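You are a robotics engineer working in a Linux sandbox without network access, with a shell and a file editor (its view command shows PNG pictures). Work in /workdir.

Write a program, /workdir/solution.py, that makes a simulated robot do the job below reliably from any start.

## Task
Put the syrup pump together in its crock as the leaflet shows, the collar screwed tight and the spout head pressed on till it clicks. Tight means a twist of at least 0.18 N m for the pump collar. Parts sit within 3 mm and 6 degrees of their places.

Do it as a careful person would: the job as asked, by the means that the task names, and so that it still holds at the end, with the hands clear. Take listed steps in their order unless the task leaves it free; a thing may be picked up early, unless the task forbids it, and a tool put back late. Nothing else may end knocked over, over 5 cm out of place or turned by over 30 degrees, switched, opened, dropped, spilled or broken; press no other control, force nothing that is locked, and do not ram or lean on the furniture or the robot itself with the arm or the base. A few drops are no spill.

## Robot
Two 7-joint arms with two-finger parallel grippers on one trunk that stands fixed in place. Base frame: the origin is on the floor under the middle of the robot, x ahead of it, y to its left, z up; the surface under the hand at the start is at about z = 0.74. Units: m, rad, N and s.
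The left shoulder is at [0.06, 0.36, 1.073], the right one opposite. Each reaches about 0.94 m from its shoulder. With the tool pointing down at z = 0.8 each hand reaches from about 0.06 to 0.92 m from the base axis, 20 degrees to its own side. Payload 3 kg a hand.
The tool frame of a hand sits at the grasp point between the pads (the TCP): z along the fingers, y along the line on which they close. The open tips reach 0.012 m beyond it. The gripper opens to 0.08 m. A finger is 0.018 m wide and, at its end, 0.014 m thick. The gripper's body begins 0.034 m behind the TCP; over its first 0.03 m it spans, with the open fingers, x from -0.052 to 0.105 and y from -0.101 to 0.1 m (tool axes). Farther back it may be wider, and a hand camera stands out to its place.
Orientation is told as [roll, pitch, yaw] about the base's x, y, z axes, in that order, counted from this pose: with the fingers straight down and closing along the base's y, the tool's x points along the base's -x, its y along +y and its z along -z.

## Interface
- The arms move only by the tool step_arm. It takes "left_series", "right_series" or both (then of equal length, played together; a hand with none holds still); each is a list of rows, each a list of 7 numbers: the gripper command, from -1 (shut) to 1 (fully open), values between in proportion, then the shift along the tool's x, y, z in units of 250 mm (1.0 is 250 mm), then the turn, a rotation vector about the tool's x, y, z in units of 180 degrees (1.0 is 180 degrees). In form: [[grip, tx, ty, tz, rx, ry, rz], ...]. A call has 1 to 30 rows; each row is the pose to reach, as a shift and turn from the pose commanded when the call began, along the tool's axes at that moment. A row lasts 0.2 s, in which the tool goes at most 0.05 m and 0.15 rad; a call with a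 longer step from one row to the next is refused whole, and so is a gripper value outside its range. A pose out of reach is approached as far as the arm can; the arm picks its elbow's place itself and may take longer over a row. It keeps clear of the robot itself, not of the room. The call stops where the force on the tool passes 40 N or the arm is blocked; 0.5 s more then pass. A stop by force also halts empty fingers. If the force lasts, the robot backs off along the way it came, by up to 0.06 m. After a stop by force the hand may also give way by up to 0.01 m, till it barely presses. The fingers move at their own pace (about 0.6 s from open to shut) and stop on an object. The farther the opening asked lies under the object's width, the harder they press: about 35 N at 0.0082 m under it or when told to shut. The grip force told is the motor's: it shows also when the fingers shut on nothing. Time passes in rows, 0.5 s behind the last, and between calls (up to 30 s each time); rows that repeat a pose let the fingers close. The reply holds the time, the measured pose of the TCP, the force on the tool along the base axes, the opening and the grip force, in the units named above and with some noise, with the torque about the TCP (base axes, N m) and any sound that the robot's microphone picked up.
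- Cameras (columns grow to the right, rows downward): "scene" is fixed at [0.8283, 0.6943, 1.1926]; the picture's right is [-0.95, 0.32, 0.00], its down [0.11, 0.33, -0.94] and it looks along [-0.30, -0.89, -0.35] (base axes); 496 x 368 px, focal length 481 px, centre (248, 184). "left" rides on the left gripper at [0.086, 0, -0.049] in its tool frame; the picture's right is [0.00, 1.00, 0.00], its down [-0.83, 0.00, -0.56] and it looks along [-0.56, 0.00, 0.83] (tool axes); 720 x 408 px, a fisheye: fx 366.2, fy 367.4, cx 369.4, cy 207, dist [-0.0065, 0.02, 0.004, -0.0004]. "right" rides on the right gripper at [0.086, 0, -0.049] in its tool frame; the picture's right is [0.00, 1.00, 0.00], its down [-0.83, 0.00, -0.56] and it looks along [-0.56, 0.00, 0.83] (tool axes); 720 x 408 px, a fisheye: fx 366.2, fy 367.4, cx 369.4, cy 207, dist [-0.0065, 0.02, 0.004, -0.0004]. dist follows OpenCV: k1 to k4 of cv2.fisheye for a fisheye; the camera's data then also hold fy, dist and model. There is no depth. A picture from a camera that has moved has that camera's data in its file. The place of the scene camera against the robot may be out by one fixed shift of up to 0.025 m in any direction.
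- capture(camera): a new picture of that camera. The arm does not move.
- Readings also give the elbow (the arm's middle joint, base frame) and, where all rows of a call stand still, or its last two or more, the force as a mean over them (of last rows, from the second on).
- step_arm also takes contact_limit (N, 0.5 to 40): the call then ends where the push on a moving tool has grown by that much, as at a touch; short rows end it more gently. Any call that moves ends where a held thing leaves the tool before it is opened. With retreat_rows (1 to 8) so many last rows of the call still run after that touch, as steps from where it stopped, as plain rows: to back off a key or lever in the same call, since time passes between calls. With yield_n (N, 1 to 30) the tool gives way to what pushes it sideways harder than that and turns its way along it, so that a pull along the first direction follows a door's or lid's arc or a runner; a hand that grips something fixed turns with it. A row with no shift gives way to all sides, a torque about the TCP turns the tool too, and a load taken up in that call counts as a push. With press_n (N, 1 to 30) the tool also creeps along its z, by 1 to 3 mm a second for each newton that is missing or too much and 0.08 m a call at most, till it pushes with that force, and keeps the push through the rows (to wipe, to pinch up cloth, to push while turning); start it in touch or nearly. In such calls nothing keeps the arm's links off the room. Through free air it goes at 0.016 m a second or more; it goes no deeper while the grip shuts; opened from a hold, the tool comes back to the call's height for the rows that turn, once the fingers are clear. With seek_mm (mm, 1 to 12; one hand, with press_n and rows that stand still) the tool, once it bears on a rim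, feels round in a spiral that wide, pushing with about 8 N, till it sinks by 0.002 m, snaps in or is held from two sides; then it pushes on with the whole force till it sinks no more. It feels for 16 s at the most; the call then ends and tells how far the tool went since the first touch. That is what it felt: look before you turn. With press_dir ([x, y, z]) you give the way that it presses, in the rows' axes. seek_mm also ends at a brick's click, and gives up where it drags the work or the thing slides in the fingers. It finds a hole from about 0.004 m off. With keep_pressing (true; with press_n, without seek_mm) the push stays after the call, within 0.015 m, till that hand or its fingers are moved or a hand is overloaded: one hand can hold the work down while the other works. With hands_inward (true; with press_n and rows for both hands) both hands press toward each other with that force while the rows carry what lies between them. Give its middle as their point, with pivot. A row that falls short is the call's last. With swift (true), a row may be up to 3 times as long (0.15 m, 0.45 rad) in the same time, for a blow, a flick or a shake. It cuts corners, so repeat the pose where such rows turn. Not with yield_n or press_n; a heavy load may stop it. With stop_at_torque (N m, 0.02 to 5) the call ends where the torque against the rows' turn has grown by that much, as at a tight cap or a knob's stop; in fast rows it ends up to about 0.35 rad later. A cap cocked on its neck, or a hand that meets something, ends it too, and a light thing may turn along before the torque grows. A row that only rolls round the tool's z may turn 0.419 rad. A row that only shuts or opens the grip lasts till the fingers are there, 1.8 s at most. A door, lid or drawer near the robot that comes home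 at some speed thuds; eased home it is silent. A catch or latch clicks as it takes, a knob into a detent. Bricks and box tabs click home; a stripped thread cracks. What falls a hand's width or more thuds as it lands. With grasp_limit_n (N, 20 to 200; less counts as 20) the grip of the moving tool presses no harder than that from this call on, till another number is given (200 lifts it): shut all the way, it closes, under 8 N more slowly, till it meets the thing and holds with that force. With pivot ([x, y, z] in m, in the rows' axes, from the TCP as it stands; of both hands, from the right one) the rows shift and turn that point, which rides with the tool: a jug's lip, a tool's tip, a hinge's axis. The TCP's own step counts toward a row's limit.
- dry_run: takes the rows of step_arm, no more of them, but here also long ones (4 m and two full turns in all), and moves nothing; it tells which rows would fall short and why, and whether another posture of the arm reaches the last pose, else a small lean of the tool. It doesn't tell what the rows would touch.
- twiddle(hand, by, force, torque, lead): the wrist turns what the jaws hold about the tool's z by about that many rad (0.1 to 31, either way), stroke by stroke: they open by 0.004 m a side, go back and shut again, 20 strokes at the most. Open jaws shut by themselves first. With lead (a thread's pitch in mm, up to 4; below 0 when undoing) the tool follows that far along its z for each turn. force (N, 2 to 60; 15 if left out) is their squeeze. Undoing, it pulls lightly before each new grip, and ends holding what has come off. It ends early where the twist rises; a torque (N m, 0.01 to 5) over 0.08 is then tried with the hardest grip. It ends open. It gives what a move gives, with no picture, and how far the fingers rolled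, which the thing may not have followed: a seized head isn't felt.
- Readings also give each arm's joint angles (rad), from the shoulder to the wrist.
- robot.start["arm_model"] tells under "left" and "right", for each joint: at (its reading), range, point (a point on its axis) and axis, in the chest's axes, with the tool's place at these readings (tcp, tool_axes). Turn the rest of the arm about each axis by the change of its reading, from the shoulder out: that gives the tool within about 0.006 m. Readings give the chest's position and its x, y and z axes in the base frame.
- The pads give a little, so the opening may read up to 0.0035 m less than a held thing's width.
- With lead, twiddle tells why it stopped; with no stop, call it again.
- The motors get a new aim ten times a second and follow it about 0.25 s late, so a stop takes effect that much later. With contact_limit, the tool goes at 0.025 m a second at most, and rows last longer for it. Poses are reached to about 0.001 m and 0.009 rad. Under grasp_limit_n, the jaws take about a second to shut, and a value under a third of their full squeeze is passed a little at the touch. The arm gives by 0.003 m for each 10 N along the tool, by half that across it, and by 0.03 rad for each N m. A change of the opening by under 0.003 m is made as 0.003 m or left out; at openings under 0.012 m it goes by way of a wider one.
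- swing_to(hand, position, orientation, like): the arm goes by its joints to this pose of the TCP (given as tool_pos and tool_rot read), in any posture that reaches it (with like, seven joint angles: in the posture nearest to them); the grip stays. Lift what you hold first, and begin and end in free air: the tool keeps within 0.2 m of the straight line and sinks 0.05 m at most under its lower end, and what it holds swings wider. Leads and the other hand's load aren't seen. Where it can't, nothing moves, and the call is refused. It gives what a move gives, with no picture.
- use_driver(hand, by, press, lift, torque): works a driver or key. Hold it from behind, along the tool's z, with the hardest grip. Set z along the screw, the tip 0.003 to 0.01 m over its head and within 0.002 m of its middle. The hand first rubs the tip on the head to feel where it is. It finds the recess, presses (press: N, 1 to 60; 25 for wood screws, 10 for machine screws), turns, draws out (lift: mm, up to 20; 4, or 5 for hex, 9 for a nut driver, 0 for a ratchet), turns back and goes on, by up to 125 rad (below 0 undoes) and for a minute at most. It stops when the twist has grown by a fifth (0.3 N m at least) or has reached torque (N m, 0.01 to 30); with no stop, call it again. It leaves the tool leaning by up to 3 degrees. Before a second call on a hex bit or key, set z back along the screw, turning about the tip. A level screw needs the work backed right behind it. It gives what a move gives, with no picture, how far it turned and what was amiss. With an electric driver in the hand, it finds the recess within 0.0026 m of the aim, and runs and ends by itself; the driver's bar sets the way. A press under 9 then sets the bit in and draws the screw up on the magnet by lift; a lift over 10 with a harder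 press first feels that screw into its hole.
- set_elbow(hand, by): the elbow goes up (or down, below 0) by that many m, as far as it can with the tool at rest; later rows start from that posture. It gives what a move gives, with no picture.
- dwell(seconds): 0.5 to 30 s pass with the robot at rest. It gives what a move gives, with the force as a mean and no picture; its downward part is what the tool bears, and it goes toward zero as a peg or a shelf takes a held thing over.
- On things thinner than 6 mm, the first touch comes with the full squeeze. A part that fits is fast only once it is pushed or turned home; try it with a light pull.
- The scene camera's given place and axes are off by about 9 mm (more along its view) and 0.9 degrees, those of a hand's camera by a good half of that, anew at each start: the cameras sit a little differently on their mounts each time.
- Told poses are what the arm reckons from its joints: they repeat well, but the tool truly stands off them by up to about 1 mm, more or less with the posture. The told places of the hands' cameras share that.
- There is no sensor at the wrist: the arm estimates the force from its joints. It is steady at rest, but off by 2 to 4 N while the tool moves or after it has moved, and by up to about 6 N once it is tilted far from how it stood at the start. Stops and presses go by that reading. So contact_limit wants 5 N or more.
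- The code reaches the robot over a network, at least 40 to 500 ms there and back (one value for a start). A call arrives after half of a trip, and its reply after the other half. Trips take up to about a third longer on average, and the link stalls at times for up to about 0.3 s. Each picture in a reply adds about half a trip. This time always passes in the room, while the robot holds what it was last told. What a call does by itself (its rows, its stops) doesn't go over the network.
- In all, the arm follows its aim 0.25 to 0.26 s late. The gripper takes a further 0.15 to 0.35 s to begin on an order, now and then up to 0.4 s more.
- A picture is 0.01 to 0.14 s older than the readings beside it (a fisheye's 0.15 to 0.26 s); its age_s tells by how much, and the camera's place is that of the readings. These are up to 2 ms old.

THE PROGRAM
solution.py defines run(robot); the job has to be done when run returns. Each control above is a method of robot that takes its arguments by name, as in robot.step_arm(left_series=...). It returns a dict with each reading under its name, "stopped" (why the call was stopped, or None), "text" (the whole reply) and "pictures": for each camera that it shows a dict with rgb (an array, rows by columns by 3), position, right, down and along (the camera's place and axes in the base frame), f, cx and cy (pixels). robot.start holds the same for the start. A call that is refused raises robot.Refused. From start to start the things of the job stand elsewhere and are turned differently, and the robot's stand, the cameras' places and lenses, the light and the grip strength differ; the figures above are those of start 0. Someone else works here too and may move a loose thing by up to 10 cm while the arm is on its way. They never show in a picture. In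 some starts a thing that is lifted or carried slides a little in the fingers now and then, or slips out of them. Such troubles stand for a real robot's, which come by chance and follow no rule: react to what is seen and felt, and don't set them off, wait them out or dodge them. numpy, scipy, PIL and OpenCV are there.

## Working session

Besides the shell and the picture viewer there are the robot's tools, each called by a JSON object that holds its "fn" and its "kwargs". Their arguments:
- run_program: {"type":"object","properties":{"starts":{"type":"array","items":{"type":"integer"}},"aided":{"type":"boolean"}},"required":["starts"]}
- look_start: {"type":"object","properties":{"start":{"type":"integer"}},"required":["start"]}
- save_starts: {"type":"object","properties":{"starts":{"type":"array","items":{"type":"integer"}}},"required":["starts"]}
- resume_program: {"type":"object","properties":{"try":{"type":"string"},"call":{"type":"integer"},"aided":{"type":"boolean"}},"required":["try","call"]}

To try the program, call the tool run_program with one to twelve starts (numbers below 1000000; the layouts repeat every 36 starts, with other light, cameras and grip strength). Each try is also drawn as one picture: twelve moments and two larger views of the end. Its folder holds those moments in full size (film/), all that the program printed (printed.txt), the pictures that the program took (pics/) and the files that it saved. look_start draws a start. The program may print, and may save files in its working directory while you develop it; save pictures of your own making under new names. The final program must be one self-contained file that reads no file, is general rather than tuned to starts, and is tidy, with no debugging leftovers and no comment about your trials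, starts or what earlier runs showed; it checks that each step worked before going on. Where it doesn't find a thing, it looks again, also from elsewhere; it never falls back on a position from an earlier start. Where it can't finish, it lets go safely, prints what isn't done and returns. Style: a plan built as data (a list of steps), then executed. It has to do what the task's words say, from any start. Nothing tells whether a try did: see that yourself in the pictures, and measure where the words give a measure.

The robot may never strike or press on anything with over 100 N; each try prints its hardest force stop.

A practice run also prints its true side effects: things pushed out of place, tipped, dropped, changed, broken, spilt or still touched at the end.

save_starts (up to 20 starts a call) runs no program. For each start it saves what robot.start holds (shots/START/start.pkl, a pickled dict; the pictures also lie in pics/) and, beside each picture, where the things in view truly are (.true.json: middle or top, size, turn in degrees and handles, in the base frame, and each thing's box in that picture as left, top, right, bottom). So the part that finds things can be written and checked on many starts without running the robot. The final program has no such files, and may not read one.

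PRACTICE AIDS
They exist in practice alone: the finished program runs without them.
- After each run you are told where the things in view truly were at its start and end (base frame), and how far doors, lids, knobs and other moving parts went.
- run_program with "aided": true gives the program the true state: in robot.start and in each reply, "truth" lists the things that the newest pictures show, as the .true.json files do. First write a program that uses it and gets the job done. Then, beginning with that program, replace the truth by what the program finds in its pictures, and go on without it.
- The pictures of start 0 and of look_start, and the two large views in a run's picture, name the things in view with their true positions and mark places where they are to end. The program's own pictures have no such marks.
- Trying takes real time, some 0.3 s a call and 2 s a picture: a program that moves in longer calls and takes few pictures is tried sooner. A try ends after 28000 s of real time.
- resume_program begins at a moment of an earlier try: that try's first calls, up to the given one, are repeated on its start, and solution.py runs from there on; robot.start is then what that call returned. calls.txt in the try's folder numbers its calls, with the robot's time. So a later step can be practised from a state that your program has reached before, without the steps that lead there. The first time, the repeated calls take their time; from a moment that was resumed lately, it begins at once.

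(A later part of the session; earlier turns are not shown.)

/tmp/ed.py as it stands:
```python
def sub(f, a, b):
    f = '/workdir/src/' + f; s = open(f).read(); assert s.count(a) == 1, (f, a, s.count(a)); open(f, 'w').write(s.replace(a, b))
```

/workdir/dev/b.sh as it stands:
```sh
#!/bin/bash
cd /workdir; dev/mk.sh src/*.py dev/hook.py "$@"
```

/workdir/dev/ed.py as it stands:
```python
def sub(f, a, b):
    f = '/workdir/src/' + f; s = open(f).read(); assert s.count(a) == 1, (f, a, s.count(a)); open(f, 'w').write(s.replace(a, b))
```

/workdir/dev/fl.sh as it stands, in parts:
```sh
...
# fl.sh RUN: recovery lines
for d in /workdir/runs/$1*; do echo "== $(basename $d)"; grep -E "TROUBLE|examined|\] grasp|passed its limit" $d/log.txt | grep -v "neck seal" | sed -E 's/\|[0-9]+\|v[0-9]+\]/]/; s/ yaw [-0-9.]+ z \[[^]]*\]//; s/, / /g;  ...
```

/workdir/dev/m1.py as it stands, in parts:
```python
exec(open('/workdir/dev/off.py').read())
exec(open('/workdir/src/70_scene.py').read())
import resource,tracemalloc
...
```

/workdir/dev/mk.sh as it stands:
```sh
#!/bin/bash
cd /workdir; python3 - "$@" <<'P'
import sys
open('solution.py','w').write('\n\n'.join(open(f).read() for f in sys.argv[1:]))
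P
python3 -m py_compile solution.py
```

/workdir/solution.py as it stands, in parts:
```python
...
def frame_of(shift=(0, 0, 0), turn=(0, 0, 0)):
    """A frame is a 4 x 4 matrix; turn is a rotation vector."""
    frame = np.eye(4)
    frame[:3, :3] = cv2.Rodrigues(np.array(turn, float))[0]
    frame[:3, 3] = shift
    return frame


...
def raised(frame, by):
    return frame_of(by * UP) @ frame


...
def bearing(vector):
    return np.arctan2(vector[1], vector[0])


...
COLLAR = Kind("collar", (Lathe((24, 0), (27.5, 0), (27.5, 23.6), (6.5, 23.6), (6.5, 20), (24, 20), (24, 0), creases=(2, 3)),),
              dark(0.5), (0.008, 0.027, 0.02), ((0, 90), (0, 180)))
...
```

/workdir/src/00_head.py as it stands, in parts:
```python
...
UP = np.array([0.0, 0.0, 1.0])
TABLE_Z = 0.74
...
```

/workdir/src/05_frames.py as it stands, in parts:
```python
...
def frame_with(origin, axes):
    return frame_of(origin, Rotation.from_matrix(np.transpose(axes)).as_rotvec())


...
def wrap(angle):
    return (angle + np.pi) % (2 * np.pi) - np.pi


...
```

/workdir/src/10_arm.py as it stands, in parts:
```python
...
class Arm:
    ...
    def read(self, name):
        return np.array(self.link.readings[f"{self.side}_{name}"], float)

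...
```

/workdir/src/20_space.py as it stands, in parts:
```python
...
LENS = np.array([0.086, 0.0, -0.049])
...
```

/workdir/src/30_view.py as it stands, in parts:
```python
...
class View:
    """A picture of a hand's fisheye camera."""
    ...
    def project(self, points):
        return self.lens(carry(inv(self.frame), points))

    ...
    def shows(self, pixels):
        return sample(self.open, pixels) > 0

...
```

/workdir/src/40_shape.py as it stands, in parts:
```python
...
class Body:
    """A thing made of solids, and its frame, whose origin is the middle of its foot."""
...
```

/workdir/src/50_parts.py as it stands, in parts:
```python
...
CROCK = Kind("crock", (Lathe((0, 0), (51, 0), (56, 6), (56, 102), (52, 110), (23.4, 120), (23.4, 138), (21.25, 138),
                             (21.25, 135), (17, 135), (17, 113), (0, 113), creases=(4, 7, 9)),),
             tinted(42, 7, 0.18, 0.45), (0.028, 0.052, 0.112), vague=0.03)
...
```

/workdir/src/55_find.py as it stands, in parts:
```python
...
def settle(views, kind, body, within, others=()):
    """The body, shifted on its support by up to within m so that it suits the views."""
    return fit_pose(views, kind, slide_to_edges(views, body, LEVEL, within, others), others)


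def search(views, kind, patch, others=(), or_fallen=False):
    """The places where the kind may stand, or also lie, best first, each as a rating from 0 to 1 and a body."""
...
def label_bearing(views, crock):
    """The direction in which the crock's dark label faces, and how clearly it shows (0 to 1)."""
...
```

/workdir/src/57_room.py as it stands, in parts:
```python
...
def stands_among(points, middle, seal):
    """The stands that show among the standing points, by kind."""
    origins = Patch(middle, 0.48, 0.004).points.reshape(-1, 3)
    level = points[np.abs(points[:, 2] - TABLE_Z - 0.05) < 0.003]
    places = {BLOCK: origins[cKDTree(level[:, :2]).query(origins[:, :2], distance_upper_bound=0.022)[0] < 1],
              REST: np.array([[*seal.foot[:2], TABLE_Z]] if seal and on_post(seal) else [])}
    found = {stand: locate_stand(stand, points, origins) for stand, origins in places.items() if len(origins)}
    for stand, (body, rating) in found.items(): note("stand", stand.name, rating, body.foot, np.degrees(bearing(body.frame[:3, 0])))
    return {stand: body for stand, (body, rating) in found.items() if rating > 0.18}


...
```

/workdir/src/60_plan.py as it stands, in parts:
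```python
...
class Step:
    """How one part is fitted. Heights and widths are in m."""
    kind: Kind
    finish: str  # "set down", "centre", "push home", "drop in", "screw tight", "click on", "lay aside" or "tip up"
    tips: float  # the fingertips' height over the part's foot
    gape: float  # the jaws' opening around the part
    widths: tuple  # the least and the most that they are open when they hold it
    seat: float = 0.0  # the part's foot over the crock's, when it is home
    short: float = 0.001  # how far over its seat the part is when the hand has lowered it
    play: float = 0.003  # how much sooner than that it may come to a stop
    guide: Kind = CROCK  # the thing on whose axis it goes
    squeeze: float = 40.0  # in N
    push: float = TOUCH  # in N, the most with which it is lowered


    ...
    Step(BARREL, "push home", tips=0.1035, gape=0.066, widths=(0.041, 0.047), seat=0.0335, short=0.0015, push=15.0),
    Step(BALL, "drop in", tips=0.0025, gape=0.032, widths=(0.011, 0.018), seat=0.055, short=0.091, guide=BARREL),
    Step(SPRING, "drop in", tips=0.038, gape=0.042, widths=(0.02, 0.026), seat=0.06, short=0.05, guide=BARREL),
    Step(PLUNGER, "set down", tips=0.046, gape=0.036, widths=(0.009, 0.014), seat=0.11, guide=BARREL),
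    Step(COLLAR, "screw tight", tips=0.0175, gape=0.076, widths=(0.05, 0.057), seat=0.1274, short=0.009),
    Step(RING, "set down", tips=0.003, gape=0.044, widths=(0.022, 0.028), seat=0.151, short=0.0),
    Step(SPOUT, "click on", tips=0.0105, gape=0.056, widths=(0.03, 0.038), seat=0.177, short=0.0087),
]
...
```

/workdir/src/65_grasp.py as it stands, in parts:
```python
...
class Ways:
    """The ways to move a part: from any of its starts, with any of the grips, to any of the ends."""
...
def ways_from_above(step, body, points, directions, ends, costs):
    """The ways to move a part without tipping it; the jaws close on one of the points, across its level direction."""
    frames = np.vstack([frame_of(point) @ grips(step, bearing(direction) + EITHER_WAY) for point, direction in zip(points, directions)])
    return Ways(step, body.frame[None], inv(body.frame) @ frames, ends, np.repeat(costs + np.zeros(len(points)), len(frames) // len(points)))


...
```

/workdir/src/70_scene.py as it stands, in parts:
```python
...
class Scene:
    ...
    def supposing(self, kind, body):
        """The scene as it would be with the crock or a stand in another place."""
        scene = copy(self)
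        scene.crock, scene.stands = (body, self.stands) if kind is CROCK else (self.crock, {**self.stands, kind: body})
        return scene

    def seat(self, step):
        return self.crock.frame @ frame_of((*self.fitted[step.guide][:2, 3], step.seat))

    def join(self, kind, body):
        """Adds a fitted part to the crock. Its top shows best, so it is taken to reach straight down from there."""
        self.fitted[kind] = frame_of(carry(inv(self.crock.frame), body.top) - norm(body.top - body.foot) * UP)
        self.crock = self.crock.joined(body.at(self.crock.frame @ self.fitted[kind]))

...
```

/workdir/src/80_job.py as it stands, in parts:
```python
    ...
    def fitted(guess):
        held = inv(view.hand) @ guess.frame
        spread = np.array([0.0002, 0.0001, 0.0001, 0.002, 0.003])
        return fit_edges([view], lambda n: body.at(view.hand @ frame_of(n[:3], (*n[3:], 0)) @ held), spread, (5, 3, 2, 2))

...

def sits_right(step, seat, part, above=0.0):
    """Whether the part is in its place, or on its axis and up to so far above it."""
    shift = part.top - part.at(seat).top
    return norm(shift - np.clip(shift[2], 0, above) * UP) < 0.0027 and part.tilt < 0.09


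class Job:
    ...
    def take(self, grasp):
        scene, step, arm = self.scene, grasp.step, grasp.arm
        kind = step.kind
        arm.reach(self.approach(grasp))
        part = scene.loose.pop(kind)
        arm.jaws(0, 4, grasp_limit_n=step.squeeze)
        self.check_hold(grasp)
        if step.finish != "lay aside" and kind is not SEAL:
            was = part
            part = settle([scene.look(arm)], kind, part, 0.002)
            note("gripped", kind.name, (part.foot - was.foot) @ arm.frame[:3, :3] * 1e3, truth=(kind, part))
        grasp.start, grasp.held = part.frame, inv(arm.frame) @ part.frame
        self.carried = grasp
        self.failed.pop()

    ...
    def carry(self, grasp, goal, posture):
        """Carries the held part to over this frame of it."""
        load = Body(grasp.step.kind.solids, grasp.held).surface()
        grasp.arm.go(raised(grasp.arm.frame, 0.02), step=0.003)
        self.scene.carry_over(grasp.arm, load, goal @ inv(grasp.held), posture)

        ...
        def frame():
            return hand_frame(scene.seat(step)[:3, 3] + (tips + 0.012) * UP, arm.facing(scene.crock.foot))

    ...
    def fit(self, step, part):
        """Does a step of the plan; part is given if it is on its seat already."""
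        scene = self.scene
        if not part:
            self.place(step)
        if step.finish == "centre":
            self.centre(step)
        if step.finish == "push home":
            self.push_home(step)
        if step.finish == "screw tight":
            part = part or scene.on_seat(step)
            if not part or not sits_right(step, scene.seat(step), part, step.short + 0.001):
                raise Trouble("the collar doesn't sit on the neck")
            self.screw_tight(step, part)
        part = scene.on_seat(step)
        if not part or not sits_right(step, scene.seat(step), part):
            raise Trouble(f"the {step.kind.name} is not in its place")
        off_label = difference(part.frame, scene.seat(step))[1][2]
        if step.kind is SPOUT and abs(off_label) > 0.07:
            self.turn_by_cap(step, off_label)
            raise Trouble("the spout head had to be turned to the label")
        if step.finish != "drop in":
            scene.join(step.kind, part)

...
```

```bash
cd /workdir; python3 - <<'E'
import glob,re,ast
n=0
for f in sorted(glob.glob('runs/*/log.txt')):
    L=open(f).read().split('\n'); t=False; tw=[]
    for l in L:
        if '] twiddle' in l: tw.append(l); t=True
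        m=re.search(r'on seat collar (\S+) (\[.*?\]) (\[.*?\])',l)
        if m and t:
            t=False; n+=1; s=ast.literal_eval(m[2]); r=ast.literal_eval(m[3])
            y=[re.search(r'yaw (\S+)',x) for x in (tw[0],tw[-1],l)]
            y=[float(k[1]) for k in y if k]
            bad=abs(s[2])>0.7 or (r[0]**2+r[1]**2)**.5>1.5
            if bad: print(f[5:-8],s,r,y)
            tw=[]
print(n)
E
grep -h -E "on seat collar|twiddle|tight " runs/079_start12[4-6]/log.txt | sed -E 's/stopped in row/r/; s/\(.. hand\).*measured one//; s/the twist at.*asked for/STOP/; s/z \[.*//' | cut -c1-140 | grep -v "stop " | head -36
```

```text
083_start2044 [0.2, 0.1, 1.2] [3.2, -1.3, 0.0] []
55
[458|948|v72] grasp collar screw tight right 0.706 1.605e-09 0 8.538e-07
[505|1041|v79] on seat collar 0.7985 [0.2, -0.2, 8.8] [-0.2, -0.1, 0.0] || T [0.6, -0.05, 0.888] tilt 0 yaw 57.0 
[522|1084|v80] twiddle 3.002 None [0.6005, -0.0492, 0.9044] || T [0.6, -0.05, 0.887] tilt 0 yaw -115.0 
[526|1107|v80] twiddle 3.002 None [0.6002, -0.0493, 0.9029] || T [0.6, -0.05, 0.886] tilt 0 yaw 73.0 
[529|1146|v80] twiddle 3.002 None [0.6011, -0.0495, 0.9015] || T [0.6, -0.05, 0.884] tilt 0 yaw -99.0 
[533|1169|v80] twiddle 3.002 None [0.5999, -0.0495, 0.9002] || T [0.6, -0.05, 0.883] tilt 0 yaw 89.0 
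[535|1191|v80] twiddle 3.002 None [0.6003, -0.0494, 0.8982] || T [0.6, -0.05, 0.882] tilt 0 yaw -83.0 
[539|1214|v80] twiddle 3.002 None [0.6002, -0.0498, 0.8964] || T [0.6, -0.05, 0.88] tilt 0 yaw 105.0 
[543|1234|v80] twiddle 1.257 STOP [0.6002, -0.0497, 0.8967] || T [0.6, -0.051, 0.879] tilt 0 yaw 20.0 
[546|1240|v80] tight r 3 (right hand): the torque grew by the amount asked; the commanded pose is now the measured one [-0.1, -0.0, -0.2] ||
[548|1244|v80] tight r 3 (right hand): the torque grew by the amount asked; the commanded pose is now the measured one [0.4, -0.0, -0.1] || 
[562|1273|v82] on seat collar 0.812 [0.1, 0.0, -0.3] [-0.2, 0.0, 0.0] || T [0.6, -0.051, 0.879] tilt 0 yaw 21.0 
[467|917|v72] grasp collar screw tight right 0.6692 8.712e-07 0 8.538e-07
[513|1008|v79] on seat collar 0.7935 [0.0, 0.1, 9.1] [-0.6, 0.2, -0.0] || T [0.601, -0.106, 0.888] tilt 0 yaw -113.0 
[530|1066|v80] twiddle 3.002 None [0.6001, -0.1058, 0.9052] || T [0.601, -0.106, 0.887] tilt 0 yaw 76.0 
[534|1088|v80] twiddle 3.002 None [0.6001, -0.1057, 0.9031] || T [0.601, -0.106, 0.886] tilt 0 yaw -97.0 
[538|1112|v80] twiddle 3.002 None [0.6003, -0.1069, 0.9005] || T [0.602, -0.107, 0.884] tilt 0 yaw 92.0 
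[542|1145|v80] twiddle 3.002 None [0.6006, -0.1069, 0.8993] || T [0.602, -0.107, 0.883] tilt 0 yaw -80.0 
[544|1182|v80] twiddle 3.002 None [0.6006, -0.1069, 0.8987] || T [0.601, -0.107, 0.881] tilt 0 yaw 108.0 
[548|1205|v80] twiddle 3.002 None [0.6003, -0.107, 0.8975] || T [0.601, -0.107, 0.88] tilt 0 yaw -64.0 
[552|1223|v80] twiddle 0.716 STOP [0.6001, -0.1072, 0.8977] || T [0.601, -0.107, 0.879] tilt 0 yaw -116.0 
[555|1231|v80] tight r 7 (right hand): the torque grew by the amount asked; the commanded pose is now the measured one [0.2, 0.0, 0.0] || T 
[557|1235|v80] tight r 5 (right hand): the torque grew by the amount asked; the commanded pose is now the measured one [0.1, 0.2, -0.0] || T
[571|1260|v82] on seat collar 0.7932 [0.1, 0.0, 0.2] [-0.3, 0.2, -0.0] || T [0.601, -0.107, 0.879] tilt 0 yaw -124.0 
```

```bash
cd /workdir; cat > dev/x22.py <<'E'
def run(robot):
    r = robot.twiddle(hand='left', by=3.0, force=30, torque=0.08, lead=3)
    print(r['text'][:900])
    T = {t['name']: t for t in robot.capture(camera='scene')['truth']}
    print(*[f"| {n[-6:]} {t['centre']} {t['tilt']} {t['yaw']}".replace(', ', ',') for n, t in T.items() if n in ('neck seal', 'pump barrel', 'pump collar', 'pump plunger', 'syrup crock')])
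E
dev/b.sh dev/x22.py
```

```text
(no output)
```

{"fn": "resume_program", "kwargs": {"try": "083_start2044", "call": 572, "aided": true}}

```text
start 2044: the program ran to its end; ended at 1105 s after 2 calls; force stops 0; side effects: none; picture: runs/088_start2044/film.png
truly, at the start (base frame, m): neck seal middle [0.744, 0.21, 0.759], turned -127.0 degrees; pump barrel middle [0.587, 0.163, 0.796], turned -115.0 degrees; valve ball middle [0.677, -0.086, 0.748], turned 125.0 degrees; pump spring middle [0.728, 0.337, 0.765], turned -67.0 degrees; pump plunger middle [0.489, 0.119, 0.779], turned -63.0 degrees; portion ring middle [0.822, 0.027, 0.747], turned -61.0 degrees; pump collar middle [0.523, -0.168, 0.752], turned 147.0 degrees; spout head middle [0.444, -0.05, 0.755], turned 7.0 degrees; syrup pump leaflet middle [0.902, -0.155, 0.873], turned -134.0 degrees; syrup crock middle [0.672, 0.035, 0.809], turned -135.0 degrees; valve rest middle [0.763, 0.235, 0.75], turned -127.0 degrees
truly, at the end (base frame, m): pump plunger middle [0.672, 0.035, 0.89], turned 27.0 degrees; portion ring middle [0.822, 0.027, 0.747], turned -61.0 degrees; pump collar middle [0.672, 0.035, 0.879], turned 170.0 degrees; spout head middle [0.444, -0.05, 0.755], turned 7.0 degrees; syrup crock middle [0.672, 0.035, 0.809], turned -135.0 degrees; drying block middle [0.831, 0.166, 0.765], turned -135.0 degrees; valve rest middle [0.763, 0.235, 0.75], turned -127.0 degrees; syrup pump leaflet middle [0.902, -0.155, 0.873], turned -134.0 degrees
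clock: 1104.5
left_tool_pos: [0.6713, 0.0351, 0.8977]
left_tool_rot: [0.0, 0.0, -1.023]
left_wrist_force: [-1.3, -0.5, 1.5]
left_mean force: [-1.42, -0.67, 1.69]
left_moment: [0.01, -0.05, 0.06]
left_opening: 0.0689
left_gripper_force: 0.0
left_joint angles: [0.314, 0.641, 0.208, 1.613, -0.157, 0.904, -0.443]
left_elbow: [0.2962, 0.2648, 1.2779]
right_tool_pos: [0.3803, -0.4999, 1.1197]
right_tool_rot: [0.004, -0.002, 0.0]
right_wrist_force: [0.9, 0.1, 1.1]
right_mean force: [0.91, 0.09, 1.11]
right_moment: [-0.09, 0.27, -0.02]
right_opening: 0.076
right_gripper_force: 0.0
right_joint angles: [-0.407, -0.66, -0.007, 2.56, 0.0, 1.241, -0.412]
right_elbow: [-0.0579, -0.31, 1.373]
chest position: [0.0003, 0.0002, 1.0731]
chest axes: [[1.0, 0.0, 0.0], [0.0, 1.0, 0.0], [0.0, 0.0, 1.0]]
stops so far: 1, the hardest at 40 N
fingers rolled: 0.82
strokes: 2
stopped: the twist at the wrist rose to
| lunger [0.672,0.035,0.89] 0 27.0 | collar [0.672,0.035,0.879] 0 170.0 |  crock [0.672,0.035,0.809] 0 -135.0
```

```bash
cd /workdir; cat > /tmp/e.py <<'E'
exec(open('dev/ed.py').read())
sub('60_plan.py',"the part's foot over the crock's, when it is home","the part's foot over its guide's, when it is home")
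sub('60_plan.py','seat=0.055, short=0.091','seat=0.021, short=0.091')
sub('60_plan.py','seat=0.06, short=0.05,','seat=0.026, short=0.05,')
sub('60_plan.py','seat=0.11, guide','seat=0.076, guide')
sub('60_plan.py','seat=0.151, short=0.0)','seat=0.0237, short=0.0, guide=COLLAR)')
sub('60_plan.py','seat=0.177, short=0.0087)','seat=0.0497, short=0.0087, guide=COLLAR)')
sub('70_scene.py','frame_of((*self.fitted[step.guide][:2, 3], step.seat))','raised(self.fitted[step.guide], step.seat)')
sub('80_job.py','            was = part\n','            was = part  # dev\n')
sub('57_room.py','np.degrees(bearing(body.frame[:3, 0])))\n','np.degrees(bearing(body.frame[:3, 0])))  # dev\n')
E
python3 /tmp/e.py; cat > dev/final.sh <<'E'
#!/bin/bash
# builds the clean solution.py
cd /workdir; python3 - <<'P'
import glob,re
s='\n\n'.join(open(f).read() for f in sorted(glob.glob('src/*.py')))
s=''.join(l for l in s.splitlines(True) if not re.match(r'\s*note\(',l) and not l.rstrip().endswith('# dev'))
open('solution.py','w').write(s)
P
python3 -m py_compile solution.py; grep -n -E "\bnote\(|# dev" solution.py; wc -l solution.py
E
chmod +x dev/final.sh; dev/final.sh; python3 -m pyflakes solution.py 2>&1 | head; awk 'length>140' solution.py | wc -l; awk 'length>150{print FILENAME":"NR": "length}' solution.py; grep -n -B3 -A3 "for goal in (taking, end)" solution.py; grep -n "fitted\[" solution.py | cut -c1-150
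```

```text
1926 solution.py
python3.13: No module named pyflakes
4
1597-        arm.jaws(0, 4, grasp_limit_n=grasp.step.squeeze)
1598-        self.check_hold(grasp)
1599-        self.may_slide.remove(kind)
1600:        for goal in (taking, end):
1601-            arm.go(raised(goal, 0.011), step=0.002)
1602-        arm.move(end, step=0.002)
1603-        arm.let_go(grasp.step.gape)
1311:        return self.crock.frame @ raised(self.fitted[step.guide], step.seat)
1315:        self.fitted[kind] = frame_of(carry(inv(self.crock.frame), body.top) - norm(body.top - body.foot) * UP)
1316:        self.crock = self.crock.joined(body.at(self.crock.frame @ self.fitted[kind]))
1320:        del self.fitted[kind]
1534:            barrel = Body(BARREL.solids, self.crock.frame @ self.fitted[BARREL])
```

```bash
cd /workdir; python3 - <<'E'
import ast,re,collections
s=open('solution.py').read(); t=ast.parse(s)
words=collections.Counter(re.findall(r'[A-Za-z_]\w*',s))
for n in ast.walk(t):
    if isinstance(n,(ast.FunctionDef,ast.ClassDef)) and words[n.name]<2: print('unused def',n.name)
    if isinstance(n,ast.alias) and words[n.asname or n.name]<2: print('unused import',n.name)
    if isinstance(n,ast.Attribute) and isinstance(n.ctx,ast.Store) and words[n.attr]<2: print('unused attr',n.attr)
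    if isinstance(n,ast.FunctionDef):
        st={x.id for x in ast.walk(n) if isinstance(x,ast.Name) and isinstance(x.ctx,ast.Store)}|{a.arg for a in n.args.args}
        ld={x.id for x in ast.walk(n) if isinstance(x,ast.Name) and isinstance(x.ctx,ast.Load)}
        u=st-ld-{'_','self'}
        if u: print(n.name,u)
for n in t.body:
    if isinstance(n,ast.Assign):
        for x in ast.walk(n.targets[0]):
            if isinstance(x,ast.Name) and words[x.id]<2: print('unused const',x.id)
E
awk 'length>140{print NR": "$0}' solution.py
```

```text
sits_right {'step'}
unused def run
outline {'spacing'}
675:             return np.concatenate([((view.project(carry(frame, points)) - found) * normals).sum(1) for view, points, found, normals in marks])
1028:         ratings = np.array([ndimage.map_coordinates(volume, ((feet[:, None] + carry(frame_of(turn=yaw * UP), rims) - corner) / cell - 0.5).T,
1153:     return Ways(step, body.frame[None], inv(body.frame) @ frames, ends, np.repeat(costs + np.zeros(len(points)), len(frames) // len(points)))
1369:                 yield ways_from_above(step, body, [body.foot] * len(directions), directions, end.frame[None], 0.0), self.supposing(kind, end)
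```

{"fn": "run_program", "kwargs": {"starts": [2017,2024,2031,2038,2045,2048]}}

```text
start 2017: the program ran to its end; ended at 1396 s after 714 calls; force stops 0; side effects: none; picture: runs/089_start2017/film.png
truly, at the start (base frame, m): neck seal middle [0.605, 0.117, 0.759], turned -128.0 degrees; pump barrel middle [0.873, 0.249, 0.796], turned -23.0 degrees; valve ball middle [0.445, 0.102, 0.748], turned -41.0 degrees; pump spring middle [0.615, 0.261, 0.765], turned 152.0 degrees; pump plunger middle [0.517, 0.089, 0.779], turned -162.0 degrees; portion ring middle [0.595, -0.167, 0.747], turned -33.0 degrees; pump collar middle [0.419, -0.165, 0.752], turned 34.0 degrees; spout head middle [0.413, 0.014, 0.755], turned 1.0 degrees; valve rest middle [0.624, 0.142, 0.75], turned -128.0 degrees; syrup crock middle [0.601, -0.035, 0.809], turned -135.0 degrees; syrup pump leaflet middle [0.732, -0.271, 0.873], turned -130.0 degrees; drying block middle [0.76, 0.095, 0.765], turned -135.0 degrees; orange granola card middle [0.837, 0.457, 0.771], turned -135.0 degrees
truly, at the end (base frame, m): pump plunger middle [0.601, -0.035, 0.89], turned -99.0 degrees; portion ring middle [0.601, -0.035, 0.899], turned 43.0 degrees; pump collar middle [0.601, -0.036, 0.879], turned 176.0 degrees; spout head middle [0.582, -0.016, 0.932], turned -135.0 degrees
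The pump is put together, the collar is tight and the spout head has clicked.

start 2024: the program ran to its end; ended at 1420 s after 719 calls; force stops 0; side effects: none; picture: runs/089_start2024/film.png
truly, at the start (base frame, m): neck seal middle [0.683, 0.162, 0.759], turned -122.0 degrees; pump barrel middle [0.929, 0.201, 0.796], turned -104.0 degrees; valve ball middle [0.75, 0.281, 0.748], turned 26.0 degrees; pump spring middle [0.719, -0.04, 0.765], turned 40.0 degrees; pump plunger middle [0.566, 0.095, 0.779], turned -173.0 degrees; portion ring middle [0.558, -0.068, 0.747], turned 152.0 degrees; pump collar middle [0.461, -0.081, 0.752], turned 124.0 degrees; spout head middle [0.486, 0.017, 0.755], turned 47.0 degrees; syrup crock middle [0.636, 0.0, 0.809], turned -135.0 degrees; syrup pump leaflet middle [0.827, -0.166, 0.873], turned -132.0 degrees; valve rest middle [0.7, 0.189, 0.75], turned -122.0 degrees
truly, at the end (base frame, m): pump plunger middle [0.639, 0.002, 0.89], turned 121.0 degrees; portion ring middle [0.639, 0.001, 0.899], turned 165.0 degrees; pump collar middle [0.639, 0.001, 0.879], turned -158.0 degrees; spout head middle [0.62, 0.021, 0.932], turned -135.0 degrees
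The pump is put together, the collar is tight and the spout head has clicked.

start 2031: the program ran to its end; ended at 1930 s after 850 calls; force stops 0; side effects: none; picture: runs/089_start2031/film.png
truly, at the start (base frame, m): neck seal middle [0.594, 0.115, 0.759], turned -144.0 degrees; pump barrel middle [0.832, 0.009, 0.796], turned -172.0 degrees; valve ball middle [0.667, 0.284, 0.748], turned 116.0 degrees; pump spring middle [0.873, 0.062, 0.765], turned 120.0 degrees; pump plunger middle [0.662, -0.109, 0.779], turned 60.0 degrees; portion ring middle [0.509, 0.045, 0.747], turned -83.0 degrees; pump collar middle [0.573, -0.163, 0.752], turned -50.0 degrees; spout head middle [0.378, 0.006, 0.755], turned 142.0 degrees; syrup pump leaflet middle [0.744, -0.277, 0.873], turned -139.0 degrees; syrup crock middle [0.601, -0.035, 0.809], turned -135.0 degrees; valve rest middle [0.62, 0.134, 0.75], turned -144.0 degrees
truly, at the end (base frame, m): pump plunger middle [0.599, -0.034, 0.89], turned 109.0 degrees; portion ring middle [0.599, -0.033, 0.899], turned -53.0 degrees; pump collar middle [0.599, -0.034, 0.879], turned -28.0 degrees; spout head middle [0.579, -0.015, 0.934], turned -130.0 degrees
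Mishap at the barrel: the left arm stopped: stopped in row 7 (left hand): the held thing left the tool.
The pump is put together, the collar is tight and the spout head has clicked.

start 2038: the program ran to its end; ended at 1645 s after 773 calls; force stops 0; side effects: none; picture: runs/089_start2038/film.png
truly, at the start (base frame, m): neck seal middle [0.631, 0.054, 0.759], turned -139.0 degrees; pump barrel middle [0.649, 0.203, 0.796], turned -120.0 degrees; valve ball middle [0.853, -0.007, 0.748], turned 173.0 degrees; pump spring middle [0.758, 0.2, 0.765], turned -117.0 degrees; pump plunger middle [0.454, -0.076, 0.779], turned -50.0 degrees; portion ring middle [0.515, -0.02, 0.747], turned 175.0 degrees; pump collar middle [0.554, -0.291, 0.752], turned -79.0 degrees; spout head middle [0.442, -0.139, 0.755], turned 50.0 degrees; valve rest middle [0.655, 0.075, 0.75], turned -139.0 degrees; syrup crock middle [0.601, -0.106, 0.809], turned -135.0 degrees; syrup pump leaflet middle [0.803, -0.306, 0.873], turned -128.0 degrees; drying block middle [0.76, 0.025, 0.765], turned -135.0 degrees
truly, at the end (base frame, m): pump plunger middle [0.601, -0.105, 0.89], turned 123.0 degrees; portion ring middle [0.601, -0.105, 0.899], turned 10.0 degrees; pump collar middle [0.601, -0.105, 0.879], turned 110.0 degrees; spout head middle [0.58, -0.086, 0.932], turned -132.0 degrees
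Mishap at the neck seal: the left arm stopped: stopped in row 27 (left hand): the held thing left the tool.
The pump is put together, the collar is tight and the spout head has clicked.

start 2045: the program ran to its end; ended at 1432 s after 718 calls; force stops 0; side effects: none; picture: runs/089_start2045/film.png
truly, at the start (base frame, m): neck seal middle [0.402, 0.15, 0.759], turned -100.0 degrees; pump barrel middle [0.322, 0.229, 0.796], turned 0.0 degrees; valve ball middle [0.459, -0.142, 0.748], turned 27.0 degrees; pump spring middle [0.588, 0.005, 0.765], turned -26.0 degrees; pump plunger middle [0.301, 0.04, 0.779], turned 129.0 degrees; portion ring middle [0.408, -0.27, 0.747], turned 124.0 degrees; pump collar middle [0.627, -0.178, 0.752], turned -24.0 degrees; spout head middle [0.355, -0.162, 0.755], turned 90.0 degrees; syrup crock middle [0.5, -0.05, 0.809], turned -90.0 degrees; drying block middle [0.52, 0.155, 0.765], turned -90.0 degrees; syrup pump leaflet middle [0.81, -0.025, 0.873], turned -84.0 degrees; valve rest middle [0.407, 0.181, 0.75], turned -100.0 degrees
truly, at the end (base frame, m): pump plunger middle [0.5, -0.051, 0.89], turned 166.0 degrees; portion ring middle [0.5, -0.05, 0.899], turned -36.0 degrees; pump collar middle [0.499, -0.05, 0.879], turned 88.0 degrees; spout head middle [0.472, -0.051, 0.932], turned -88.0 degrees; teal muesli card middle [0.362, 0.465, 0.771], turned -90.0 degrees; orange granola card middle [0.318, 0.465, 0.771], turned -90.0 degrees; wheel housing middle [0.458, 0.558, 0.77], turned -90.0 degrees; card holder middle [0.34, 0.465, 0.751], turned -90.0 degrees; wheel knob middle [0.35, 0.578, 0.75], turned -90.0 degrees; hopper seal middle [0.458, 0.466, 0.747], turned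 -90.0 degrees; paddle wheel middle [0.349, 0.66, 0.759], turned -90.0 degrees; dispenser chute middle [0.458, 0.65, 0.758], turned -90.0 degrees; clear hopper middle [0.572, 0.635, 0.792], turned -90.0 degrees; hopper lid middle [0.576, 0.508, 0.754], turned -90.0 degrees
The pump is put together, the collar is tight and the spout head has clicked.

start 2048: the program ran to its end; ended at 1550 s after 817 calls; force stops 0; side effects: none; picture: runs/089_start2048/film.png
truly, at the start (base frame, m): neck seal middle [0.354, 0.425, 0.759], turned -88.0 degrees; pump barrel middle [0.426, 0.595, 0.796], turned 123.0 degrees; valve ball middle [0.418, 0.386, 0.748], turned -7.0 degrees; pump spring middle [0.607, 0.363, 0.765], turned -47.0 degrees; pump plunger middle [0.487, 0.422, 0.779], turned 37.0 degrees; portion ring middle [0.428, 0.16, 0.747], turned 93.0 degrees; pump collar middle [0.31, 0.217, 0.752], turned -16.0 degrees; spout head middle [0.331, 0.331, 0.755], turned 104.0 degrees; syrup crock middle [0.5, 0.3, 0.809], turned -90.0 degrees; valve rest middle [0.353, 0.457, 0.75], turned -88.0 degrees; drying block middle [0.55, 0.489, 0.765], turned -105.0 degrees
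truly, at the end (base frame, m): portion ring middle [0.501, 0.299, 0.899], turned -164.0 degrees; pump collar middle [0.502, 0.3, 0.879], turned -63.0 degrees; spout head middle [0.474, 0.299, 0.932], turned -89.0 degrees; valve rest middle [0.352, 0.457, 0.75], turned -88.0 degrees; syrup crock middle [0.502, 0.3, 0.809], turned -89.0 degrees; drying block middle [0.55, 0.489, 0.765], turned -105.0 degrees
Mishap at the portion ring: the portion ring is not where it was.
The pump is put together, the collar is tight and the spout head has clicked.
```

```bash
cd /workdir; cp solution.py final_v1.py; tail -3 runs/089_start2031/calls.txt; ls runs/089_start2031/pics | tail -5; cat > dev/truth_end.py <<'E'
def run(robot):
    T = {t['name']: t for c in ('left', 'right', 'scene') for t in robot.capture(camera=c)['truth']}
    print(*[f"| {n[-6:]} {t['centre']} {t['tilt']} {t['yaw']} {t['foot_top_z']}".replace(', ', ',') for n, t in T.items() if n in ('neck seal', 'pump barrel', 'pump collar', 'pump plunger', 'syrup crock', 'spout head', 'portion ring')])
E
cp dev/truth_end.py solution.py
```

```text
848 1925.5 s step_arm
849 1926.9 s step_arm
850 1929.7 s swing_to
889_right.png
906_right.json
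906_right.png
911_right.json
911_right.png
```

{"fn": "resume_program", "kwargs": {"try": "089_start2031", "call": 850, "aided": true}}

```text
start 2031: the program ran to its end; ended at 1932 s after 3 calls; force stops 0; side effects: none; picture: runs/090_start2031/film.png
truly, at the start (base frame, m): neck seal middle [0.594, 0.115, 0.759], turned -144.0 degrees; pump barrel middle [0.832, 0.009, 0.796], turned -172.0 degrees; valve ball middle [0.667, 0.284, 0.748], turned 116.0 degrees; pump spring middle [0.873, 0.062, 0.765], turned 120.0 degrees; pump plunger middle [0.662, -0.109, 0.779], turned 60.0 degrees; portion ring middle [0.509, 0.045, 0.747], turned -83.0 degrees; pump collar middle [0.573, -0.163, 0.752], turned -50.0 degrees; spout head middle [0.378, 0.006, 0.755], turned 142.0 degrees; syrup pump leaflet middle [0.744, -0.277, 0.873], turned -139.0 degrees; syrup crock middle [0.601, -0.035, 0.809], turned -135.0 degrees; valve rest middle [0.62, 0.134, 0.75], turned -144.0 degrees
truly, at the end (base frame, m): pump plunger middle [0.599, -0.034, 0.89], turned 109.0 degrees; portion ring middle [0.599, -0.033, 0.899], turned -53.0 degrees; pump collar middle [0.599, -0.034, 0.879], turned -28.0 degrees; spout head middle [0.579, -0.015, 0.934], turned -130.0 degrees
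| k seal [0.6,-0.034,0.879] 0 93.0 [0.876,0.882] | barrel [0.599,-0.033,0.829] 0 -1.0 [0.773,0.885] | lunger [0.599,-0.034,0.89] 0 109.0 [0.85,0.929] | n ring [0.599,-0.033,0.899] 0 -53.0 [0.891,0.906] | collar [0.599,-0.034,0.879] 0 -28.0 [0.867,0.891] | t head [0.579,-0.015,0.934] 3 -130.0 [0.916,0.952]
```

```bash
cd /workdir; cp final_v1.py solution.py
```

```text
(no output)
```

```bash
cd /workdir; python3 - <<'E'
import glob,re,ast
for f in sorted(glob.glob('runs/0[6-8]*/log.txt')):
    L=open(f).read().split('\n'); lab=None; out=None; g=None; ih=None
    for l in L:
        if '] label' in l: lab=re.search(r'yaw (\S+) z.*dyaw (\S+)',l)
        if 'grasp spout head click' in l: g=l.split()[-2:]
        if '] in hand' in l: ih=l
        m=re.search(r'on seat spout head (\S+) (\[.*?\]) (\[.*?\])(?:.*T (\[.*?\]) tilt (\d+) yaw (\S+))?',l)
        if m and float(m[1])>.3:
            r=lambda x:[round(v,1) for v in ast.literal_eval(x)]
            out=f"{f[5:-8]:14} lean {float(g[1]):.0f} {r(m[2])} {r(m[3])}"+(f" z {ast.literal_eval(m[4])[2]} tilt {m[5]} dyaw {float(m[6])-float(lab[1]):.0f} labelerr {lab[2]}" if m[4] and lab else '')
    if out: print(out.replace(', ',','))
E
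```

```text
063_start20    lean 0 [-0.1,-0.0,0.4] [-0.2,1.4,-0.6] z 0.932 tilt 1 dyaw 0 labelerr 1.0
063_start23    lean 0 [-0.2,0.3,0.3] [0.1,1.5,0.5] z 0.932 tilt 1 dyaw 1 labelerr 0.5
063_start26    lean 0 [-0.4,0.3,0.4] [0.1,1.5,-1.6] z 0.932 tilt 1 dyaw -1 labelerr 0.0
063_start31    lean 0 [-0.4,0.3,0.4] [-1.0,1.2,-0.3] z 0.932 tilt 1 dyaw 0 labelerr 1.0
063_start33    lean 0 [-0.1,0.5,0.2] [-0.6,1.1,0.6] z 0.932 tilt 1 dyaw 2 labelerr 1.0
064_start19    lean 0 [-0.2,0.5,0.6] [0.4,1.1,0.2] z 0.932 tilt 0 dyaw 1 labelerr 0.5
064_start22    lean 0 [-0.5,0.2,0.6] [-0.9,1.6,-2.3] z 0.932 tilt 1 dyaw 5 labelerr 0.0
064_start28    lean 0 [-0.1,-0.3,0.7] [-0.5,0.9,-0.4] z 0.932 tilt 1 dyaw 0 labelerr 0.0
064_start35    lean 0 [-0.8,-0.5,0.8] [-1.5,0.8,-4.8] z 0.933 tilt 2 dyaw -4 labelerr 0.5
065_start10    lean 0 [0.1,0.1,0.7] [-0.3,1.4,-0.6] z 0.932 tilt 0 dyaw -1 labelerr 0.0
065_start11    lean 0 [-0.1,-0.3,0.4] [-0.8,1.1,0.7] z 0.932 tilt 1 dyaw 1 labelerr 0.5
065_start15    lean 0 [-1.1,0.5,0.7] [-0.4,1.6,-0.6] z 0.932 tilt 1 dyaw 1 labelerr 1.0
065_start32    lean 34 [1.4,0.3,0.3] [0.8,-2.8,0.8] z 0.932 tilt 2 dyaw 158 labelerr -0.5
065_start4     lean 0 [0.2,-0.6,0.6] [-0.8,1.5,0.1] z 0.932 tilt 1 dyaw 0 labelerr 0.5Traceback (most recent call last):
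  File "<stdin>", line 11, in <module>
TypeError: 'NoneType' object is not subscriptable
```

```bash
cd /workdir; python3 - <<'E'
import glob,re,ast
for f in sorted(glob.glob('runs/0[6-8]*/log.txt')):
    if f<'runs/066': continue
    L=open(f).read().split('\n'); lab=None; out=None; g=None; ih=None
    for l in L:
        if '] label' in l: lab=re.search(r'yaw (\S+) z.*dyaw (\S+)',l)
        if 'grasp spout head click' in l: g=l.split()[-2:]
        m=re.search(r'on seat spout head (\S+) (\[.*?\]) (\[.*?\])(?:.*T (\[.*?\]) tilt (\d+) yaw (\S+))?',l)
        if m and float(m[1])>.3 and g:
            r=lambda x:[round(v,1) for v in ast.literal_eval(x)]
            out=f"{f[5:-8].replace('start',''):8} L{float(g[1]):.0f} {r(m[2])} {r(m[3])}"+(f" {ast.literal_eval(m[4])[2]} t{m[5]} dy {float(m[6])-float(lab[1]):.0f} le {lab[2]}" if m[4] and lab else '')
    if out: print(out.replace(', ',','))
E
cat > /tmp/a.py <<'E'
import json,glob,cv2,numpy as np
F=sorted(glob.glob('/workdir/runs/089_start2031/pics/*.png'),key=lambda f:int(f.split('/')[-1].split('_')[0]))[-8:]
print([f.split('/')[-1] for f in F])
ims=[cv2.imread(f)[:,130:610] for f in F[-6:]]
cv2.imwrite('/workdir/pics/a.png',np.vstack([np.hstack(ims[:3]),np.hstack(ims[3:])]))
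E
python3 /tmp/a.py
```

```text
075_108  L0 [0.2,-0.1,0.4] [0.2,1.0,0.3] 0.932 t0 dy 1 le 0.5
075_109  L0 [-0.9,0.6,0.6] [-0.6,1.2,-0.1] 0.933 t1 dy 1 le 0.5
075_110  L0 [-1.3,-0.1,0.5] [-0.1,1.2,0.4] 0.932 t0 dy 1 le 0.5
075_112  L0 [-0.2,0.1,0.8] [-0.6,0.0,0.4] 0.932 t1 dy 0 le -0.5
075_113  L0 [0.0,-0.2,0.7] [-0.4,1.0,2.9] 0.932 t1 dy 3 le 0.0
076_111  L0 [0.1,0.4,2.1] [0.3,1.2,-0.2] 0.933 t1 dy 1 le 0.5
076_114  L0 [-1.3,0.0,0.3] [-1.3,0.8,0.7] 0.932 t1 dy 1 le 0.5
076_115  L0 [-0.1,1.0,0.6] [0.3,1.1,-0.4] 0.932 t1 dy -1 le 0.0
076_116  L0 [0.3,0.2,0.9] [0.3,0.8,-0.2] 0.932 t1 dy 1 le 1.0
076_117  L0 [0.2,1.4,0.3] [1.6,1.8,2.0] 0.932 t2 dy 3 le 1.0
078_118  L0 [-0.2,-0.2,0.2] [-0.2,1.2,-1.6] 0.932 t0 dy -1 le 0.5
078_119  L0 [0.0,0.4,0.6] [-0.8,1.1,-1.2] 0.932 t1 dy -1 le 0.0
078_120  L6 [1.0,1.0,0.6] [2.6,1.5,1.7] 0.932 t3 dy 3 le 0.5
078_121  L0 [-1.3,-1.0,0.7] [-1.9,0.9,0.5] 0.933 t2 dy 1 le 0.5
078_122  L0 [-1.8,-0.0,0.7] [-1.9,1.1,0.2] 0.933 t2 dy 1 le 1.0
078_124  L0 [0.5,0.5,0.1] [-0.1,0.8,0.6] 0.932 t0 dy 2 le 1.0
079_123  L0 [-0.5,0.5,0.5] [-0.0,1.3,-0.6] 0.932 t0 dy 0 le 0.5
079_125  L0 [0.4,0.1,0.5] [-0.1,0.4,-1.0] 0.932 t0 dy -1 le 0.0
079_126  L0 [0.4,-0.2,0.8] [0.0,0.8,0.3] 0.932 t0 dy 1 le 0.5
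079_127  L0 [-0.1,0.6,0.7] [-0.6,1.5,0.1] 0.932 t1 dy 0 le 0.0
079_128  L0 [-0.4,0.2,0.5] [-0.4,1.3,0.1] 0.932 t1 dy 1 le 1.0
079_129  L0 [-0.2,0.2,0.8] [-0.6,1.0,0.5] 0.932 t1 dy 0 le 0.0
080_130  L0 [-0.5,0.4,0.2] [-0.7,0.9,-0.1] 0.932 t1 dy 0 le 0.5
080_132  L0 [-0.3,0.3,0.5] [-0.2,1.4,0.8] 0.932 t1 dy 1 le 0.0
080_133  L0 [-0.1,0.1,0.5] [-0.7,1.3,0.7] 0.932 t1 dy 1 le 0.0
080_134  L0 [0.0,-0.0,0.4] [0.5,1.5,0.5] 0.932 t1 dy 1 le 0.0
080_135  L0 [-0.3,0.7,0.5] [-0.6,1.9,-0.2] 0.932 t1 dy 1 le 1.0
081_136  L0 [0.6,0.2,0.7] [0.9,2.0,0.2] 0.932 t2 dy 1 le 0.5
081_137  L17 [0.4,0.2,0.7] [0.1,0.4,1.3] 0.932 t1 dy 1 le 0.0
083_2016 L0 [-0.2,0.4,0.4] [-0.2,1.0,3.1]
083_2023 L0 [-0.2,0.0,0.5] [0.0,1.0,1.1]
083_2030 L0 [-0.6,0.6,0.6] [-0.4,1.7,0.7]
083_2037 L0 [0.1,-0.7,0.4] [-0.5,1.0,0.1]
083_2044 L0 [1.0,0.6,2.3] [-0.5,0.8,-0.4]
083_2051 L0 [-0.0,0.3,0.2] [-0.8,1.5,-0.2]
['856_left.png', '863_right.png', '869_right.png', '880_right.png', '886_right.png', '889_right.png', '906_right.png', '911_right.png']
```

View /workdir/pics/a.png

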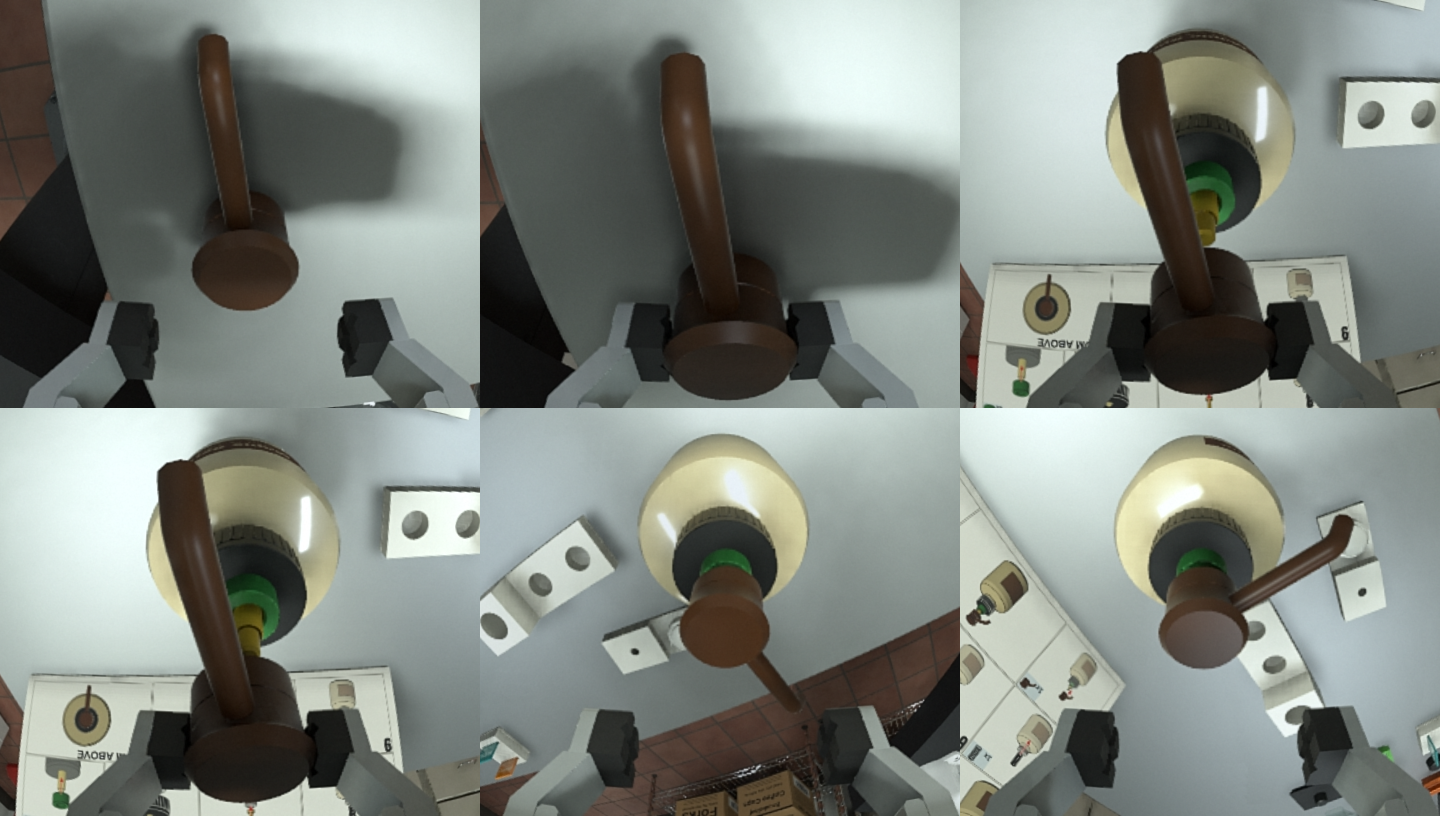

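```bash
cd /workdir; cat > dev/endcheck.py <<'E'
"""endcheck.py RUN x y [RUN x y ...]: the crock's turn (as the truth tells it) from the saved pictures of the spout step"""
exec(open('/workdir/dev/st.py').read())
import json
class A:
    opening=0.08; mount=np.eye(4)
def load(f):
    p=json.load(open(f[:-4]+'.json')); p['rgb']=cv2.imread(f)[...,::-1].copy()
    cam=frame_with(p['position'],[p[a] for a in ('right','down','along')])
    a=A(); a.frame=cam@inv(frame_with(LENS,[[0,1,0],[-.829,0,-.559],[-.559,0,.829]])); return View(p,a)
for run,x,y in zip(*[iter(sys.argv[1:])]*3):
    F=sorted(glob.glob(f'/workdir/runs/{run}/pics/*.png'),key=lambda f:int(f.split('/')[-1].split('_')[0]))[-12:]
    out=[]
    for f in F:
        v=load(f); c=Body(CROCK.solids,frame_of((float(x),float(y),TABLE_Z)))
        if not v.shows(v.project(c.middle)): continue
        c=settle([v],CROCK,c,0.012); a,r=label_bearing([v],c)
        if r>0.8: out.append((f.split('/')[-1][:-4],round(np.degrees(wrap(a+np.pi/2)),1),round(float(r),2)))
    print(run,[(n,float(a),r) for n,a,r in out])
E
python3 dev/endcheck.py 089_start2017 .601 -.035 089_start2024 .639 .001 089_start2031 .599 -.034 089_start2038 .601 -.105 089_start2045 .5 -.05 089_start2048 .502 .3
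```

```text
089_start2017 [('719_left', -136.0, 1.0)]
089_start2024 [('724_left', -135.5, 1.0)]
089_start2031 [('856_left', -132.0, 0.97)]
089_start2038 [('776_left', -132.0, 1.0)]
089_start2045 [('721_right', -89.0, 1.0)]
089_start2048 [('821_left', -87.5, 0.93)]
```

```bash
cd /workdir; cat > /tmp/e.py <<'E'
exec(open('dev/ed.py').read())
sub('40_shape.py','''            return np.concatenate([((view.project(carry(frame, points)) - found) * normals).sum(1) for view, points, found, normals in marks])''',
'''            return np.concatenate([((view.project(carry(frame, points)) - found) * normals).sum(1)
                                   for view, points, found, normals in marks])''')
sub('57_room.py','''        ratings = np.array([ndimage.map_coordinates(volume, ((feet[:, None] + carry(frame_of(turn=yaw * UP), rims) - corner) / cell - 0.5).T,
                                                    order=order).mean(0) for yaw in yaws])''',
'''        placed = (feet[:, None] + carry(frame_of(turn=yaw * UP), rims) for yaw in yaws)
        ratings = np.array([ndimage.map_coordinates(volume, ((rim - corner) / cell - 0.5).T, order=order).mean(0) for rim in placed])''')
sub('65_grasp.py','''    return Ways(step, body.frame[None], inv(body.frame) @ frames, ends, np.repeat(costs + np.zeros(len(points)), len(frames) // len(points)))''',
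'''    costs = np.repeat(np.broadcast_to(costs, len(points)), len(frames) // len(points))
    return Ways(step, body.frame[None], inv(body.frame) @ frames, ends, costs)''')
sub('70_scene.py','''                yield ways_from_above(step, body, [body.foot] * len(directions), directions, end.frame[None], 0.0), self.supposing(kind, end)''',
'''                ways = ways_from_above(step, body, [body.foot] * len(directions), directions, end.frame[None], 0.0)
                yield ways, self.supposing(kind, end)''')
sub('80_job.py','def sits_right(step, seat, part, above=0.0):','def sits_right(seat, part, above=0.0):')
s=open('src/80_job.py').read().replace('sits_right(step, scene','sits_right(scene'); open('src/80_job.py','w').write(s)
E
python3 /tmp/e.py; grep -n sits_right src/*.py | cut -c1-140; (OMP_NUM_THREADS=1 timeout 550 python3 dev/c3.py 11 24 plunger > /tmp/c1.txt &  OMP_NUM_THREADS=1 timeout 550 python3 dev/c3.py 12 24 spring barrel "portion ring" > /tmp/c2.txt; wait); grep -c . /tmp/c1.txt /tmp/c2.txt; grep -h FAIL /tmp/c1.txt /tmp/c2.txt | cut -c1-200
```

```text
src/80_job.py:21:def sits_right(seat, part, above=0.0):
src/80_job.py:304:            if not part or not sits_right(scene.seat(step), part, step.short + 0.001):
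src/80_job.py:308:        if not part or not sits_right(scene.seat(step), part):
src/80_job.py:343:        if part and sits_right(scene.seat(step), part, step.short + 0.001 if step.finish in ("push home", "screw tight") e
/tmp/c1.txt:24
/tmp/c2.txt:24
23 plunger (0, 97.5) [ 0.84 -0.12]: [lay r c52.9 cr45.9 -11,-11] FAIL 13s
7 plunger (0, 97.5) [0.68 0.19]: [lay l c17.1 cr10.9 0,0] FAIL 13s
8 plunger (0, 97.5) [0.55 0.11]: [lay l c28.5 cr25.2 52,-46] FAIL 17s
11 plunger (0, 97.5) [ 0.58 -0.08]: [lay r c108.7 cr101.1 40,40] FAIL 13s
26 portion ring (0, 90) [ 0.49 -0.16]: [lay l c181.1 cr173.5 46,46] FAIL 26s
```

```bash
cd /workdir; dev/b.sh; wc -l solution.py
```

```text
2036 solution.py
```

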